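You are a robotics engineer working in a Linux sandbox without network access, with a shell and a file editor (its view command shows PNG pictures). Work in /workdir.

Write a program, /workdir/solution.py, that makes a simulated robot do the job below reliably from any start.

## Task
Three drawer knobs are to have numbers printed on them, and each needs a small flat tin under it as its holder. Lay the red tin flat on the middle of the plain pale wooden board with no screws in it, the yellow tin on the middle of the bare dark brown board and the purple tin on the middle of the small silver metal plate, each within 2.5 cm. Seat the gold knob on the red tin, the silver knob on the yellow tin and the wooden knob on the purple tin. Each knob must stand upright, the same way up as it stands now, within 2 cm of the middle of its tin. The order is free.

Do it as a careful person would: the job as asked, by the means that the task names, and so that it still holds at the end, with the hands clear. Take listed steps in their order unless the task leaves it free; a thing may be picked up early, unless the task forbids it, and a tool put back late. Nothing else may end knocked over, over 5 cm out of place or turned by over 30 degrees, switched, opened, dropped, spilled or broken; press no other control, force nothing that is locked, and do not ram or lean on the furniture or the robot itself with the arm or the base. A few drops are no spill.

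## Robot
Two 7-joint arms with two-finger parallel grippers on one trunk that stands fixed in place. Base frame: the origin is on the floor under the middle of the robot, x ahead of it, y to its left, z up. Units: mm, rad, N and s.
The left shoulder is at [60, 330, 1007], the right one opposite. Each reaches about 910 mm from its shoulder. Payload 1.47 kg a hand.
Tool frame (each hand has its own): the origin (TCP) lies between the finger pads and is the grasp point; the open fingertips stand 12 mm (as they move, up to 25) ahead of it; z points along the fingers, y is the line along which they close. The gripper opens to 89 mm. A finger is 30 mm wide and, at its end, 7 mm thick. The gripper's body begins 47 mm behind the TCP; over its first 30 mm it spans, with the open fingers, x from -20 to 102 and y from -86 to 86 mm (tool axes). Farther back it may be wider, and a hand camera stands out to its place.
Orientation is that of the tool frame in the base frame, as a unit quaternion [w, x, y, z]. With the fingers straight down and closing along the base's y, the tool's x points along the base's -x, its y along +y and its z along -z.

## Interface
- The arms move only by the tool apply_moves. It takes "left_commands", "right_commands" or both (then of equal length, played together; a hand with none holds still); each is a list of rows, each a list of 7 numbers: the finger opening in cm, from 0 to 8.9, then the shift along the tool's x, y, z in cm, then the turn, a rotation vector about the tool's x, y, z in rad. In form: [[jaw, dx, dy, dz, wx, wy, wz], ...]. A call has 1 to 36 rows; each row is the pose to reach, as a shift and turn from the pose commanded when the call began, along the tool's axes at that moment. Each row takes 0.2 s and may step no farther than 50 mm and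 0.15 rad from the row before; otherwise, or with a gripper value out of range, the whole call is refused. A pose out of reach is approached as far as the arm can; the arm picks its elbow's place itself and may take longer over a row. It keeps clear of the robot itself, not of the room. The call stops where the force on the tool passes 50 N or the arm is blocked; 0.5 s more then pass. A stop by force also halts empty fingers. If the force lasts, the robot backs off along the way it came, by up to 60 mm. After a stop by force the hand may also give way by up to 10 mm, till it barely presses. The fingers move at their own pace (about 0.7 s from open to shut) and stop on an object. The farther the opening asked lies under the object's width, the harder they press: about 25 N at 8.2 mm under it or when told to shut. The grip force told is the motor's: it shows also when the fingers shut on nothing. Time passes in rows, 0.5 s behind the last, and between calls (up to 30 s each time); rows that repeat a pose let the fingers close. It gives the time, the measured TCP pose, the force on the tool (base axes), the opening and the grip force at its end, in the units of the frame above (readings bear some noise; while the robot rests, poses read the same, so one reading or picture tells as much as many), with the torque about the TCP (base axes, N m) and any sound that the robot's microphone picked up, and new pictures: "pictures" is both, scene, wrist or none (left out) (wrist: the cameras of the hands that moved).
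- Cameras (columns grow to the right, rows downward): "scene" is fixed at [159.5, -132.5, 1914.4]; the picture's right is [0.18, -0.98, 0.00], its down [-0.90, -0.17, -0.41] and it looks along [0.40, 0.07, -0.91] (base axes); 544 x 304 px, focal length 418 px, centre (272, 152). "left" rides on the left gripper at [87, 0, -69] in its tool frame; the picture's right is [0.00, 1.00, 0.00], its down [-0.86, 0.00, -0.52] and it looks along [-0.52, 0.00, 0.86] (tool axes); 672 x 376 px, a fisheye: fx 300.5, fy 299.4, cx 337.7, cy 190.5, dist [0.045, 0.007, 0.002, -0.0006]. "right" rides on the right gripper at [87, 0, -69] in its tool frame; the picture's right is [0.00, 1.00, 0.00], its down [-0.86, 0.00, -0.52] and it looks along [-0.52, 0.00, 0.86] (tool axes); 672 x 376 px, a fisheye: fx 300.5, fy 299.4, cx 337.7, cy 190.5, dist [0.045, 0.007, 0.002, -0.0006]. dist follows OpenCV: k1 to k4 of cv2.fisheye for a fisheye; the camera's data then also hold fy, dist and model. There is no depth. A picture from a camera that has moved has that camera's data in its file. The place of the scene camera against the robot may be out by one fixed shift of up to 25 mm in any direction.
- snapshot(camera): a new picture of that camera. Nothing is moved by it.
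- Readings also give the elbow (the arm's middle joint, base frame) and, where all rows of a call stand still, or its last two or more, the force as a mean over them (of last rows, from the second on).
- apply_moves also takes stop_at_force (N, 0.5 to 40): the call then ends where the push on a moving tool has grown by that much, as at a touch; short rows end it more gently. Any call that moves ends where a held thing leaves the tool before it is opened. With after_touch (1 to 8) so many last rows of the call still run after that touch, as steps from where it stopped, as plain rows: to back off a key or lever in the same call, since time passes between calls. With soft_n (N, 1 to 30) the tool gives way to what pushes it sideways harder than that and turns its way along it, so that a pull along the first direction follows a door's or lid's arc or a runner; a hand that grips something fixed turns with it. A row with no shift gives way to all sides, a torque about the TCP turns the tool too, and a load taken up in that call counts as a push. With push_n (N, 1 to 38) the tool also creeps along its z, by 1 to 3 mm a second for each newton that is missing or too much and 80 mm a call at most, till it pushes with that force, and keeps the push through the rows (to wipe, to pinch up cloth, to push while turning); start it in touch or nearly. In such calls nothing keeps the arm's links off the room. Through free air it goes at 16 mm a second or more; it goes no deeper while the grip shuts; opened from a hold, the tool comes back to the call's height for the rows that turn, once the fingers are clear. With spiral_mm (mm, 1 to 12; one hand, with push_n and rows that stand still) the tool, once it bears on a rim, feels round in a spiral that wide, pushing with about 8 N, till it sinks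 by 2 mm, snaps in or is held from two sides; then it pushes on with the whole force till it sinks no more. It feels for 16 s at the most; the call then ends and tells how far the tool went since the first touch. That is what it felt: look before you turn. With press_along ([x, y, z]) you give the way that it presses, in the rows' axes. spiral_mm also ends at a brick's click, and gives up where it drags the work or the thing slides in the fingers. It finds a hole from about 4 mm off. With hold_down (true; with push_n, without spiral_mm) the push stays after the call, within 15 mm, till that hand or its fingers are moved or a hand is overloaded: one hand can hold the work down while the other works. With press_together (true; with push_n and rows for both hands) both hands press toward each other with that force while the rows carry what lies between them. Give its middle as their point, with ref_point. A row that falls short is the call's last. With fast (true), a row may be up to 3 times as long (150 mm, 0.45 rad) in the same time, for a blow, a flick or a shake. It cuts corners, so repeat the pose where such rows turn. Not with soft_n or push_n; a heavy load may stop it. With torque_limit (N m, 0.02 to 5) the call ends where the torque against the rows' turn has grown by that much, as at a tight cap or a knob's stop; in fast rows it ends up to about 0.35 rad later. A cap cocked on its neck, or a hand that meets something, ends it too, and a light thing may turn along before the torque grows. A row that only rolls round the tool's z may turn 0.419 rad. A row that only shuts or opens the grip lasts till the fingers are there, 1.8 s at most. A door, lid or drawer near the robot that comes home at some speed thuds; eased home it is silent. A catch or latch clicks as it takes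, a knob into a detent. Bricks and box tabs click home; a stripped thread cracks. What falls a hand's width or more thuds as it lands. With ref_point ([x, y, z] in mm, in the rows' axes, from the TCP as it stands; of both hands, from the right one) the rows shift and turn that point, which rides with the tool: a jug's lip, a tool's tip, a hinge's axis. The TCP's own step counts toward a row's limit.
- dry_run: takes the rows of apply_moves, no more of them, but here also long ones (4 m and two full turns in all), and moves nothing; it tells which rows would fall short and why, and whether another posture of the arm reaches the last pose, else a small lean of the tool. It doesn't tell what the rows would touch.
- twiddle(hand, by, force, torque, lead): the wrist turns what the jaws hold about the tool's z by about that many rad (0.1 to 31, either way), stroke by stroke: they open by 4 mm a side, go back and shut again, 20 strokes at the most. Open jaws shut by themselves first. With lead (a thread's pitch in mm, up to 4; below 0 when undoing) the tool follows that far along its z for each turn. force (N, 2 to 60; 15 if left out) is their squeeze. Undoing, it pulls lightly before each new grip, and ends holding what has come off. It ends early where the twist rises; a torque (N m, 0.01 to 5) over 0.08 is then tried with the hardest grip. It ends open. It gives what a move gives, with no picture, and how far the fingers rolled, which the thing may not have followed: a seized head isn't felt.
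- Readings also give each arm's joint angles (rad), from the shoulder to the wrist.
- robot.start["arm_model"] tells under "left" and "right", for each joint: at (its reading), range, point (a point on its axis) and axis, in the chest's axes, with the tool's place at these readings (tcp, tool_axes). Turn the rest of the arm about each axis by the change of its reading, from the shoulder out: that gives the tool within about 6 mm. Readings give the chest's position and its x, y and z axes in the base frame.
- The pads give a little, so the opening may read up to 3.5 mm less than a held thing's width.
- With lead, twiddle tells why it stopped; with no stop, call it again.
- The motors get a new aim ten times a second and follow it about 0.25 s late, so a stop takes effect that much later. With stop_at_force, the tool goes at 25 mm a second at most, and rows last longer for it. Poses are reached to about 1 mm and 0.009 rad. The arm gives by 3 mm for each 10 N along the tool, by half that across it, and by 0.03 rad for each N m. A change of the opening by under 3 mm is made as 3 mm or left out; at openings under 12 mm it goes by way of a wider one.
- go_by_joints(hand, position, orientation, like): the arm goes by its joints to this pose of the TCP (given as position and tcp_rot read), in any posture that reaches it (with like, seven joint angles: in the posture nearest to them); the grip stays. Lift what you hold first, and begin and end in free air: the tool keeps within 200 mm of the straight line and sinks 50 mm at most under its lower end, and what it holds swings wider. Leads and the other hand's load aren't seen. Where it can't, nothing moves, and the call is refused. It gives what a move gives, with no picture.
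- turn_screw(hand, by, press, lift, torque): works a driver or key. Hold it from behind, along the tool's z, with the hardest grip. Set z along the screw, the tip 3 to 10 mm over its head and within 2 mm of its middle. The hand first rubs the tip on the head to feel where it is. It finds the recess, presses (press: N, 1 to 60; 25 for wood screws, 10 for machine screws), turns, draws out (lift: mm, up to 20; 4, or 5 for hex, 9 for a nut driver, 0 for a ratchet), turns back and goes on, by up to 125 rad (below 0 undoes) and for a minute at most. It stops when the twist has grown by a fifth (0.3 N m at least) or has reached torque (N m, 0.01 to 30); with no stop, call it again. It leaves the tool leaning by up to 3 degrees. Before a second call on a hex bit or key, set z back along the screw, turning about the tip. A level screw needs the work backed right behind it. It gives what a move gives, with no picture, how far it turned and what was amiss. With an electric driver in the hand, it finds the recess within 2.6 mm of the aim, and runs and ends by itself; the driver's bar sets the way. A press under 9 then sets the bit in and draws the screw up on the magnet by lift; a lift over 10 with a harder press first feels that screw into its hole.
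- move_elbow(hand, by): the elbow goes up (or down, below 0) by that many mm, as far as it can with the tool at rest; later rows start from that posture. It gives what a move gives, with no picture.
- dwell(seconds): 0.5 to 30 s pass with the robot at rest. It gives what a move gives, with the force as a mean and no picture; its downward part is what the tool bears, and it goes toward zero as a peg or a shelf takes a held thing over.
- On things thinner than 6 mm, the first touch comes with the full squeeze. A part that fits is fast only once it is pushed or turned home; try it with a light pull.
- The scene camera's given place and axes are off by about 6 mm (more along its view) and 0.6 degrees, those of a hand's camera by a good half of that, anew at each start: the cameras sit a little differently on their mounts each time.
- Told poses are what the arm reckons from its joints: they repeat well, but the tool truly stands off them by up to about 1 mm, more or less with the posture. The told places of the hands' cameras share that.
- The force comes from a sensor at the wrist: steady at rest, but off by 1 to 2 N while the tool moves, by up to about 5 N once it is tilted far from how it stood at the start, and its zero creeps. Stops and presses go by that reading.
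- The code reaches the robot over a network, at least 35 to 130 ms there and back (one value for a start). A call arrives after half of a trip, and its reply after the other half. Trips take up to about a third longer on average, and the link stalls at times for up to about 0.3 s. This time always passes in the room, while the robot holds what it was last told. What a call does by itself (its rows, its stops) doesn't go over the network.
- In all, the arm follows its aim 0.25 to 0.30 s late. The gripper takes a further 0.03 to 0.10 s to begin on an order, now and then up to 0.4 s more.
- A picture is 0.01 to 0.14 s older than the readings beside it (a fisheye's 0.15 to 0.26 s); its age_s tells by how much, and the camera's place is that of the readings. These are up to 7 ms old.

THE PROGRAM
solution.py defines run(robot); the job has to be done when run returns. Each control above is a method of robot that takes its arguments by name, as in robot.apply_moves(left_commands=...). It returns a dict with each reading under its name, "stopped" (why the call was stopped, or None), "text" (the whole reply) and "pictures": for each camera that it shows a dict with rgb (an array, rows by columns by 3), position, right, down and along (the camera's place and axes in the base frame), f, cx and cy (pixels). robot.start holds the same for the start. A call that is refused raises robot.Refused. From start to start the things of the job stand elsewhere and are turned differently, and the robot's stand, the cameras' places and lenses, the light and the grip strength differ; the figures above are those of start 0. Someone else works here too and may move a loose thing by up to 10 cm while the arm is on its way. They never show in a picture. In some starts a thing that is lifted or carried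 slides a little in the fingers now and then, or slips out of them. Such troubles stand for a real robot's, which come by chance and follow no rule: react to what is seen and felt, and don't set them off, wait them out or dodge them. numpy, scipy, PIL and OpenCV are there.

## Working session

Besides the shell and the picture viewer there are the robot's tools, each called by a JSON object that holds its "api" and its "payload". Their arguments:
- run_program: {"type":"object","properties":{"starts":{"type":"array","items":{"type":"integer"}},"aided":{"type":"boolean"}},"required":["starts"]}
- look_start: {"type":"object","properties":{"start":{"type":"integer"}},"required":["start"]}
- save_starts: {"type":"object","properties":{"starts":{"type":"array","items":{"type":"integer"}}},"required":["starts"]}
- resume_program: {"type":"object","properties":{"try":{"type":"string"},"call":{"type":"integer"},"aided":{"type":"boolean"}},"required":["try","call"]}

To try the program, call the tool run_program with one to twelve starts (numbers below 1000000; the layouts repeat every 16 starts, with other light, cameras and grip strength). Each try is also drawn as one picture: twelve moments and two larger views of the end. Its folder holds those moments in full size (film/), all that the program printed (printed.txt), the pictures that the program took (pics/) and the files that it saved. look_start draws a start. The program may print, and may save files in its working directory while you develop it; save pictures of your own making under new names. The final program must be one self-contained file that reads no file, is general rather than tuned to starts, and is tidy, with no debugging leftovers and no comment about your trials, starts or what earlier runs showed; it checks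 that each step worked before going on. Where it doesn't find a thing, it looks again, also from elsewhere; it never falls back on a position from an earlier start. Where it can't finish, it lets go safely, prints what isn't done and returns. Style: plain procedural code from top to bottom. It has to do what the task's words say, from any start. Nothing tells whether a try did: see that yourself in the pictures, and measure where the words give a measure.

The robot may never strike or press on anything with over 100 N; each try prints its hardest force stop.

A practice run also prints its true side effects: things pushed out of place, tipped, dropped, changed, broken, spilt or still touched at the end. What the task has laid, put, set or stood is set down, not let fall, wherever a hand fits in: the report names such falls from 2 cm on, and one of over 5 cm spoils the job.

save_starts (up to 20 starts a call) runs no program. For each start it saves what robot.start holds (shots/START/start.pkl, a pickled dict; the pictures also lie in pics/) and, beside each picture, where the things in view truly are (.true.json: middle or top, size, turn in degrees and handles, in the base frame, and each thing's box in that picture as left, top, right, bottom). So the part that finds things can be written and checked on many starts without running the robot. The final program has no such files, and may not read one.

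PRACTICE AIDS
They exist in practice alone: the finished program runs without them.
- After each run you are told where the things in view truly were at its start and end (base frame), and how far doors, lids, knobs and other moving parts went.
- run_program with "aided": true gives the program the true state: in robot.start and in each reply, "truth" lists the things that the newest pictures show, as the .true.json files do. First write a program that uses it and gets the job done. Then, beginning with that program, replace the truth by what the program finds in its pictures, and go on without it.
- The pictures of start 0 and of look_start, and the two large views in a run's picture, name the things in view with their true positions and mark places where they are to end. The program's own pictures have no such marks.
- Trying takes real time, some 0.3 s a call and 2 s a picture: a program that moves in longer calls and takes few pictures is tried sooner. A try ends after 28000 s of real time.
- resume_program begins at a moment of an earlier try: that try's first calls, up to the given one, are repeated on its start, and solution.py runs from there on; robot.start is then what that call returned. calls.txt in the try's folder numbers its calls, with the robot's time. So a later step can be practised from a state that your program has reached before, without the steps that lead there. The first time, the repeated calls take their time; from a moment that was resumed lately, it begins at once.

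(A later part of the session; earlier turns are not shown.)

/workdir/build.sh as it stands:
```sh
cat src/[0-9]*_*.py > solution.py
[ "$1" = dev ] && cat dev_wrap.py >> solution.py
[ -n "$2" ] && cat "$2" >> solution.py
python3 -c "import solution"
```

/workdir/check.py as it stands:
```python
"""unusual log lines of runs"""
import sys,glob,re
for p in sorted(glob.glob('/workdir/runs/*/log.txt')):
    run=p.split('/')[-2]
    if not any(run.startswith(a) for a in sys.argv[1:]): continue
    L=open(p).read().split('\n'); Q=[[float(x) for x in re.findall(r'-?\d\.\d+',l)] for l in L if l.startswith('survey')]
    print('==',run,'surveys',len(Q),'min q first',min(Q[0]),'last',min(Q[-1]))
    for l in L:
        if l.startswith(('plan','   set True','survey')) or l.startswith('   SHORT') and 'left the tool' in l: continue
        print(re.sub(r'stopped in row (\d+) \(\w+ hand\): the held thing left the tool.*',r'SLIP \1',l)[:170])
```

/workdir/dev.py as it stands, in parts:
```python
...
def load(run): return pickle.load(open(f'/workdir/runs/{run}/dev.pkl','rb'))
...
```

```bash
cd /workdir && sh build.sh && cmp solution.py final_16of16.py && cmp solution.py runs/018_start223/solution.py && echo "solution.py restored"; cut -c1-170 runs/019_start229/log.txt; python3 check.py 019_start224 | cut -c1-150 | grep -v "LOCATE.*True"; python3 - <<'E'
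import pickle,numpy as np
D=pickle.load(open('runs/019_start229/dev.pkl','rb'))
for i,d in enumerate(D[:20]):
    t=[x for x in d['truth'] if x['name']=='trim board']
    h=d['hand']
    print(i,d['tag'],d['reading']['time'],h,np.round(d['reading'][h+'_position']),np.round(d['reading'][h+'_wrist_force'],1),t and (t[0]['centre'],t[0]['yaw']))
E
```

```text
solution.py restored
survey q [0.85, 0.95, 0.92, 0.82, 0.87, 0.79, 0.91, 0.79, 0.81] []
SHIFTED red tin [465. 104. 880.] believed [477. 175. 880.]
SHIFTED pale board [592. -10. 880.] believed [545. -94. 880.]
plan red tin left 5 [-15.   8.] 74
   LOCATE ('pick', 'red tin') red tin True q 0.87 need 0.55 moved 71 [477. 175. 880.] [465. 105. 880.]
plan red tin left 5 [-14.   8.] 74
   LOCATE ('place', 'pale board') pale board True q 0.77 need 0.55 moved 64 [545. -94. 880.] [588. -47. 880.]
   set True [-35.   8.] [ 0.6 -0.2  0. ]
SHIFTED yellow tin [ 486. -412.  880.] believed [ 501. -320.  880.]
SHIFTED dark board [ 608. -428.  880.] believed [ 582. -516.  880.]
plan yellow tin right 5 [16. 22.] 74
   LOCATE ('pick', 'yellow tin') yellow tin True q 0.87 need 0.55 moved 94 [ 501. -320.  880.] [ 484. -412.  880.]
plan yellow tin right 8 [-75.  22.] 89.0
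   LOCATE ('place', 'dark board') dark board True q 0.98 need 0.55 moved 90 [ 582. -516.  880.] [ 604. -429.  880.]
   set True [-40.  22.] [-0.1  0.3  0.2]
SHIFTED purple tin [670. 282. 880.] believed [598. 291. 880.]
SHIFTED metal plate [600. 169. 880.] believed [549. 215. 880.]
plan purple tin left 9 [72. 15.] 74
   LOCATE ('pick', 'purple tin') purple tin True q 0.85 need 0.55 moved 74 [598. 291. 880.] [671. 282. 880.]
plan purple tin left 1545 [-14.  30.] 79
   LOCATE ('place', 'metal plate') metal plate True q 0.84 need 0.55 moved 68 [549. 215. 880.] [599. 169. 880.]
   set True [-47.  30.] [ 0.4 -0.1  0. ]
SHIFTED gold knob [ 612. -100.  880.] believed [ 567. -144.  880.]
plan gold knob left 3 [-73.  15.] 49
   LOCATE ('pick', 'gold knob') gold knob True q 0.88 need 0.55 moved 57 [ 567. -144.  880.] [ 615. -114.  880.]
plan gold knob left 67 [-69.  22.] 38
   set True [-36.  22.] [ 0.2  0.2 -0.1]
SHIFTED silver knob [ 450. -188.  880.] believed [ 511. -191.  880.]
plan silver knob right 4 [-28.  30.] 49
   LOCATE ('pick', 'silver knob') silver knob True q 0.84 need 0.55 moved 62 [ 511. -191.  880.] [ 449. -190.  880.]
plan silver knob right 4 [-25.  30.] 49
   set True [-25.  30.] [ 0.   0.3 -0.3]
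SHIFTED wooden knob [576. 104. 880.] believed [519. 130. 880.]
plan wooden knob right 3 [45. 22.] 57.5
   LOCATE ('pick', 'wooden knob') wooden knob True q 0.82 need 0.55 moved 62 [519. 130. 880.] [576. 105. 880.]
plan wooden knob right 4 [70. 22.] 57.5
   set True [58. 22.] [-0.3  0.5  0.5]
survey q [0.85, 0.94, 0.85, 0.84, 0.77, 0.79, 0.84, 0.7, 0.72] []
== 019_start224 surveys 4 min q first 0.6 last 0.68
SHIFTED red tin [512.  80. 880.] believed [499. -13. 880.]
SHIFTED pale board [643.  40. 880.] believed [618. 125. 880.]
   FAILED red tin ('place', 'pale board') SLIP 6
   UNTANGLE [-1.916, -0.553, 2.456, 1.539, 0.532, 0.674, -0.312]
   POSE red tin True q 0.83 [604. 138. 887.] tilt 0
SHIFTED yellow tin [ 610. -250.  880.] believed [ 548. -209.  880.]
SHIFTED dark board [ 675. -437.  880.] believed [ 612. -384.  880.]
SHIFTED purple tin [638. 375. 880.] believed [667. 437. 880.]
SHIFTED metal plate [611. 270. 880.] believed [655. 215. 880.]
SHIFTED gold knob [672. 133. 880.] believed [594. 136. 880.]
SHIFTED silver knob [ 676. -179.  880.] believed [ 596. -192.  880.]
   FAILED silver knob ('pick', 'silver knob') SLIP 4
   UNTANGLE [2.281, -0.119, -2.459, 1.447, 0.024, 1.086, -0.209]
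   POSE silver knob True q 0.84 [ 694. -189.  897.] tilt 9
SHIFTED wooden knob [543. 168. 880.] believed [496. 109. 880.]
0 ('survey', None) 19.1 left [ 600.  451. 1205.] [-0.2 -0.2 -0.1] ([593.0, -10.0, 895.0], 0.0)
1 ('survey', None) 21.1 left [ 601.  299. 1205.] [ 0.  -0.1  0.2] ([593.0, -10.0, 895.0], 0.0)
2 ('survey', None) 23.1 left [ 600.  150. 1204.] [ 0.2 -0.2  0. ] ([593.0, -10.0, 895.0], 0.0)
3 ('survey', None) 25.1 left [ 600.   -0. 1204.] [-0.2  0.  -0.4] ([593.0, -10.0, 895.0], 0.0)
4 ('survey', None) 32.0 right [ 601. -150. 1204.] [-0.2  0.4 -0.5] ([593.0, -10.0, 895.0], 0.0)
5 ('survey', None) 34.8 right [ 599. -300. 1205.] [ 0.1  0.2 -0.3] ([593.0, -10.0, 895.0], 0.0)
6 ('survey', None) 36.8 right [ 599. -451. 1205.] [-0.6  0.4 -0.1] ([593.0, -10.0, 895.0], 0.0)
7 ('pick', 'red tin') 46.5 left [467. 178. 978.] [-0.3 -0.1  0.3] ([593.0, -10.0, 895.0], 0.0)
8 ('pick', 'red tin') 48.6 left [454. 107. 978.] [0.  0.6 0.3] ([593.0, -10.0, 895.0], 0.0)
9 ('place', 'pale board') 58.9 left [503. -57. 959.] [0.2 0.2 0.3] ([591.0, -50.0, 895.0], 19.0)
10 ('place', 'pale board') 61.1 left [544. -93. 958.] [ 0.5 -0.2  0.1] ([591.0, -50.0, 895.0], 19.0)
11 ('place', 'pale board') 63.6 left [543. -14. 959.] [ 0.2 -0.2  0.1] ([591.0, -50.0, 895.0], 19.0)
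12 ('place', 'pale board') 65.9 left [586. -45. 958.] [-0.1  0.5  0. ] ([591.0, -50.0, 895.0], 19.0)
13 ('check', 'red tin') 76.0 left [ 579.  -44. 1008.] [-0.1 -0.1  0.3] ([591.0, -50.0, 895.0], 19.0)
14 ('pick', 'yellow tin') 83.3 right [ 471. -328.  975.] [-0.1  0.3  0.1] ([591.0, -50.0, 895.0], 19.0)
15 ('pick', 'yellow tin') 88.0 right [ 477. -384.  973.] [ 0.   0.1 -0.3] ([591.0, -50.0, 895.0], 19.0)
16 ('place', 'dark board') 98.5 right [ 528. -497.  952.] [ 0.   0.4 -0.7] ([591.0, -50.0, 895.0], 19.0)
17 ('place', 'dark board') 100.7 right [ 579. -515.  953.] [-0.3  0.1 -0.6] ([591.0, -50.0, 895.0], 19.0)
18 ('place', 'dark board') 105.0 right [ 562. -391.  953.] [-0.2  0.2 -0.7] ([591.0, -50.0, 895.0], 19.0)
19 ('place', 'dark board') 107.2 right [ 601. -427.  953.] [-0.3  0.4 -0.6] ([591.0, -50.0, 895.0], 19.0)
```

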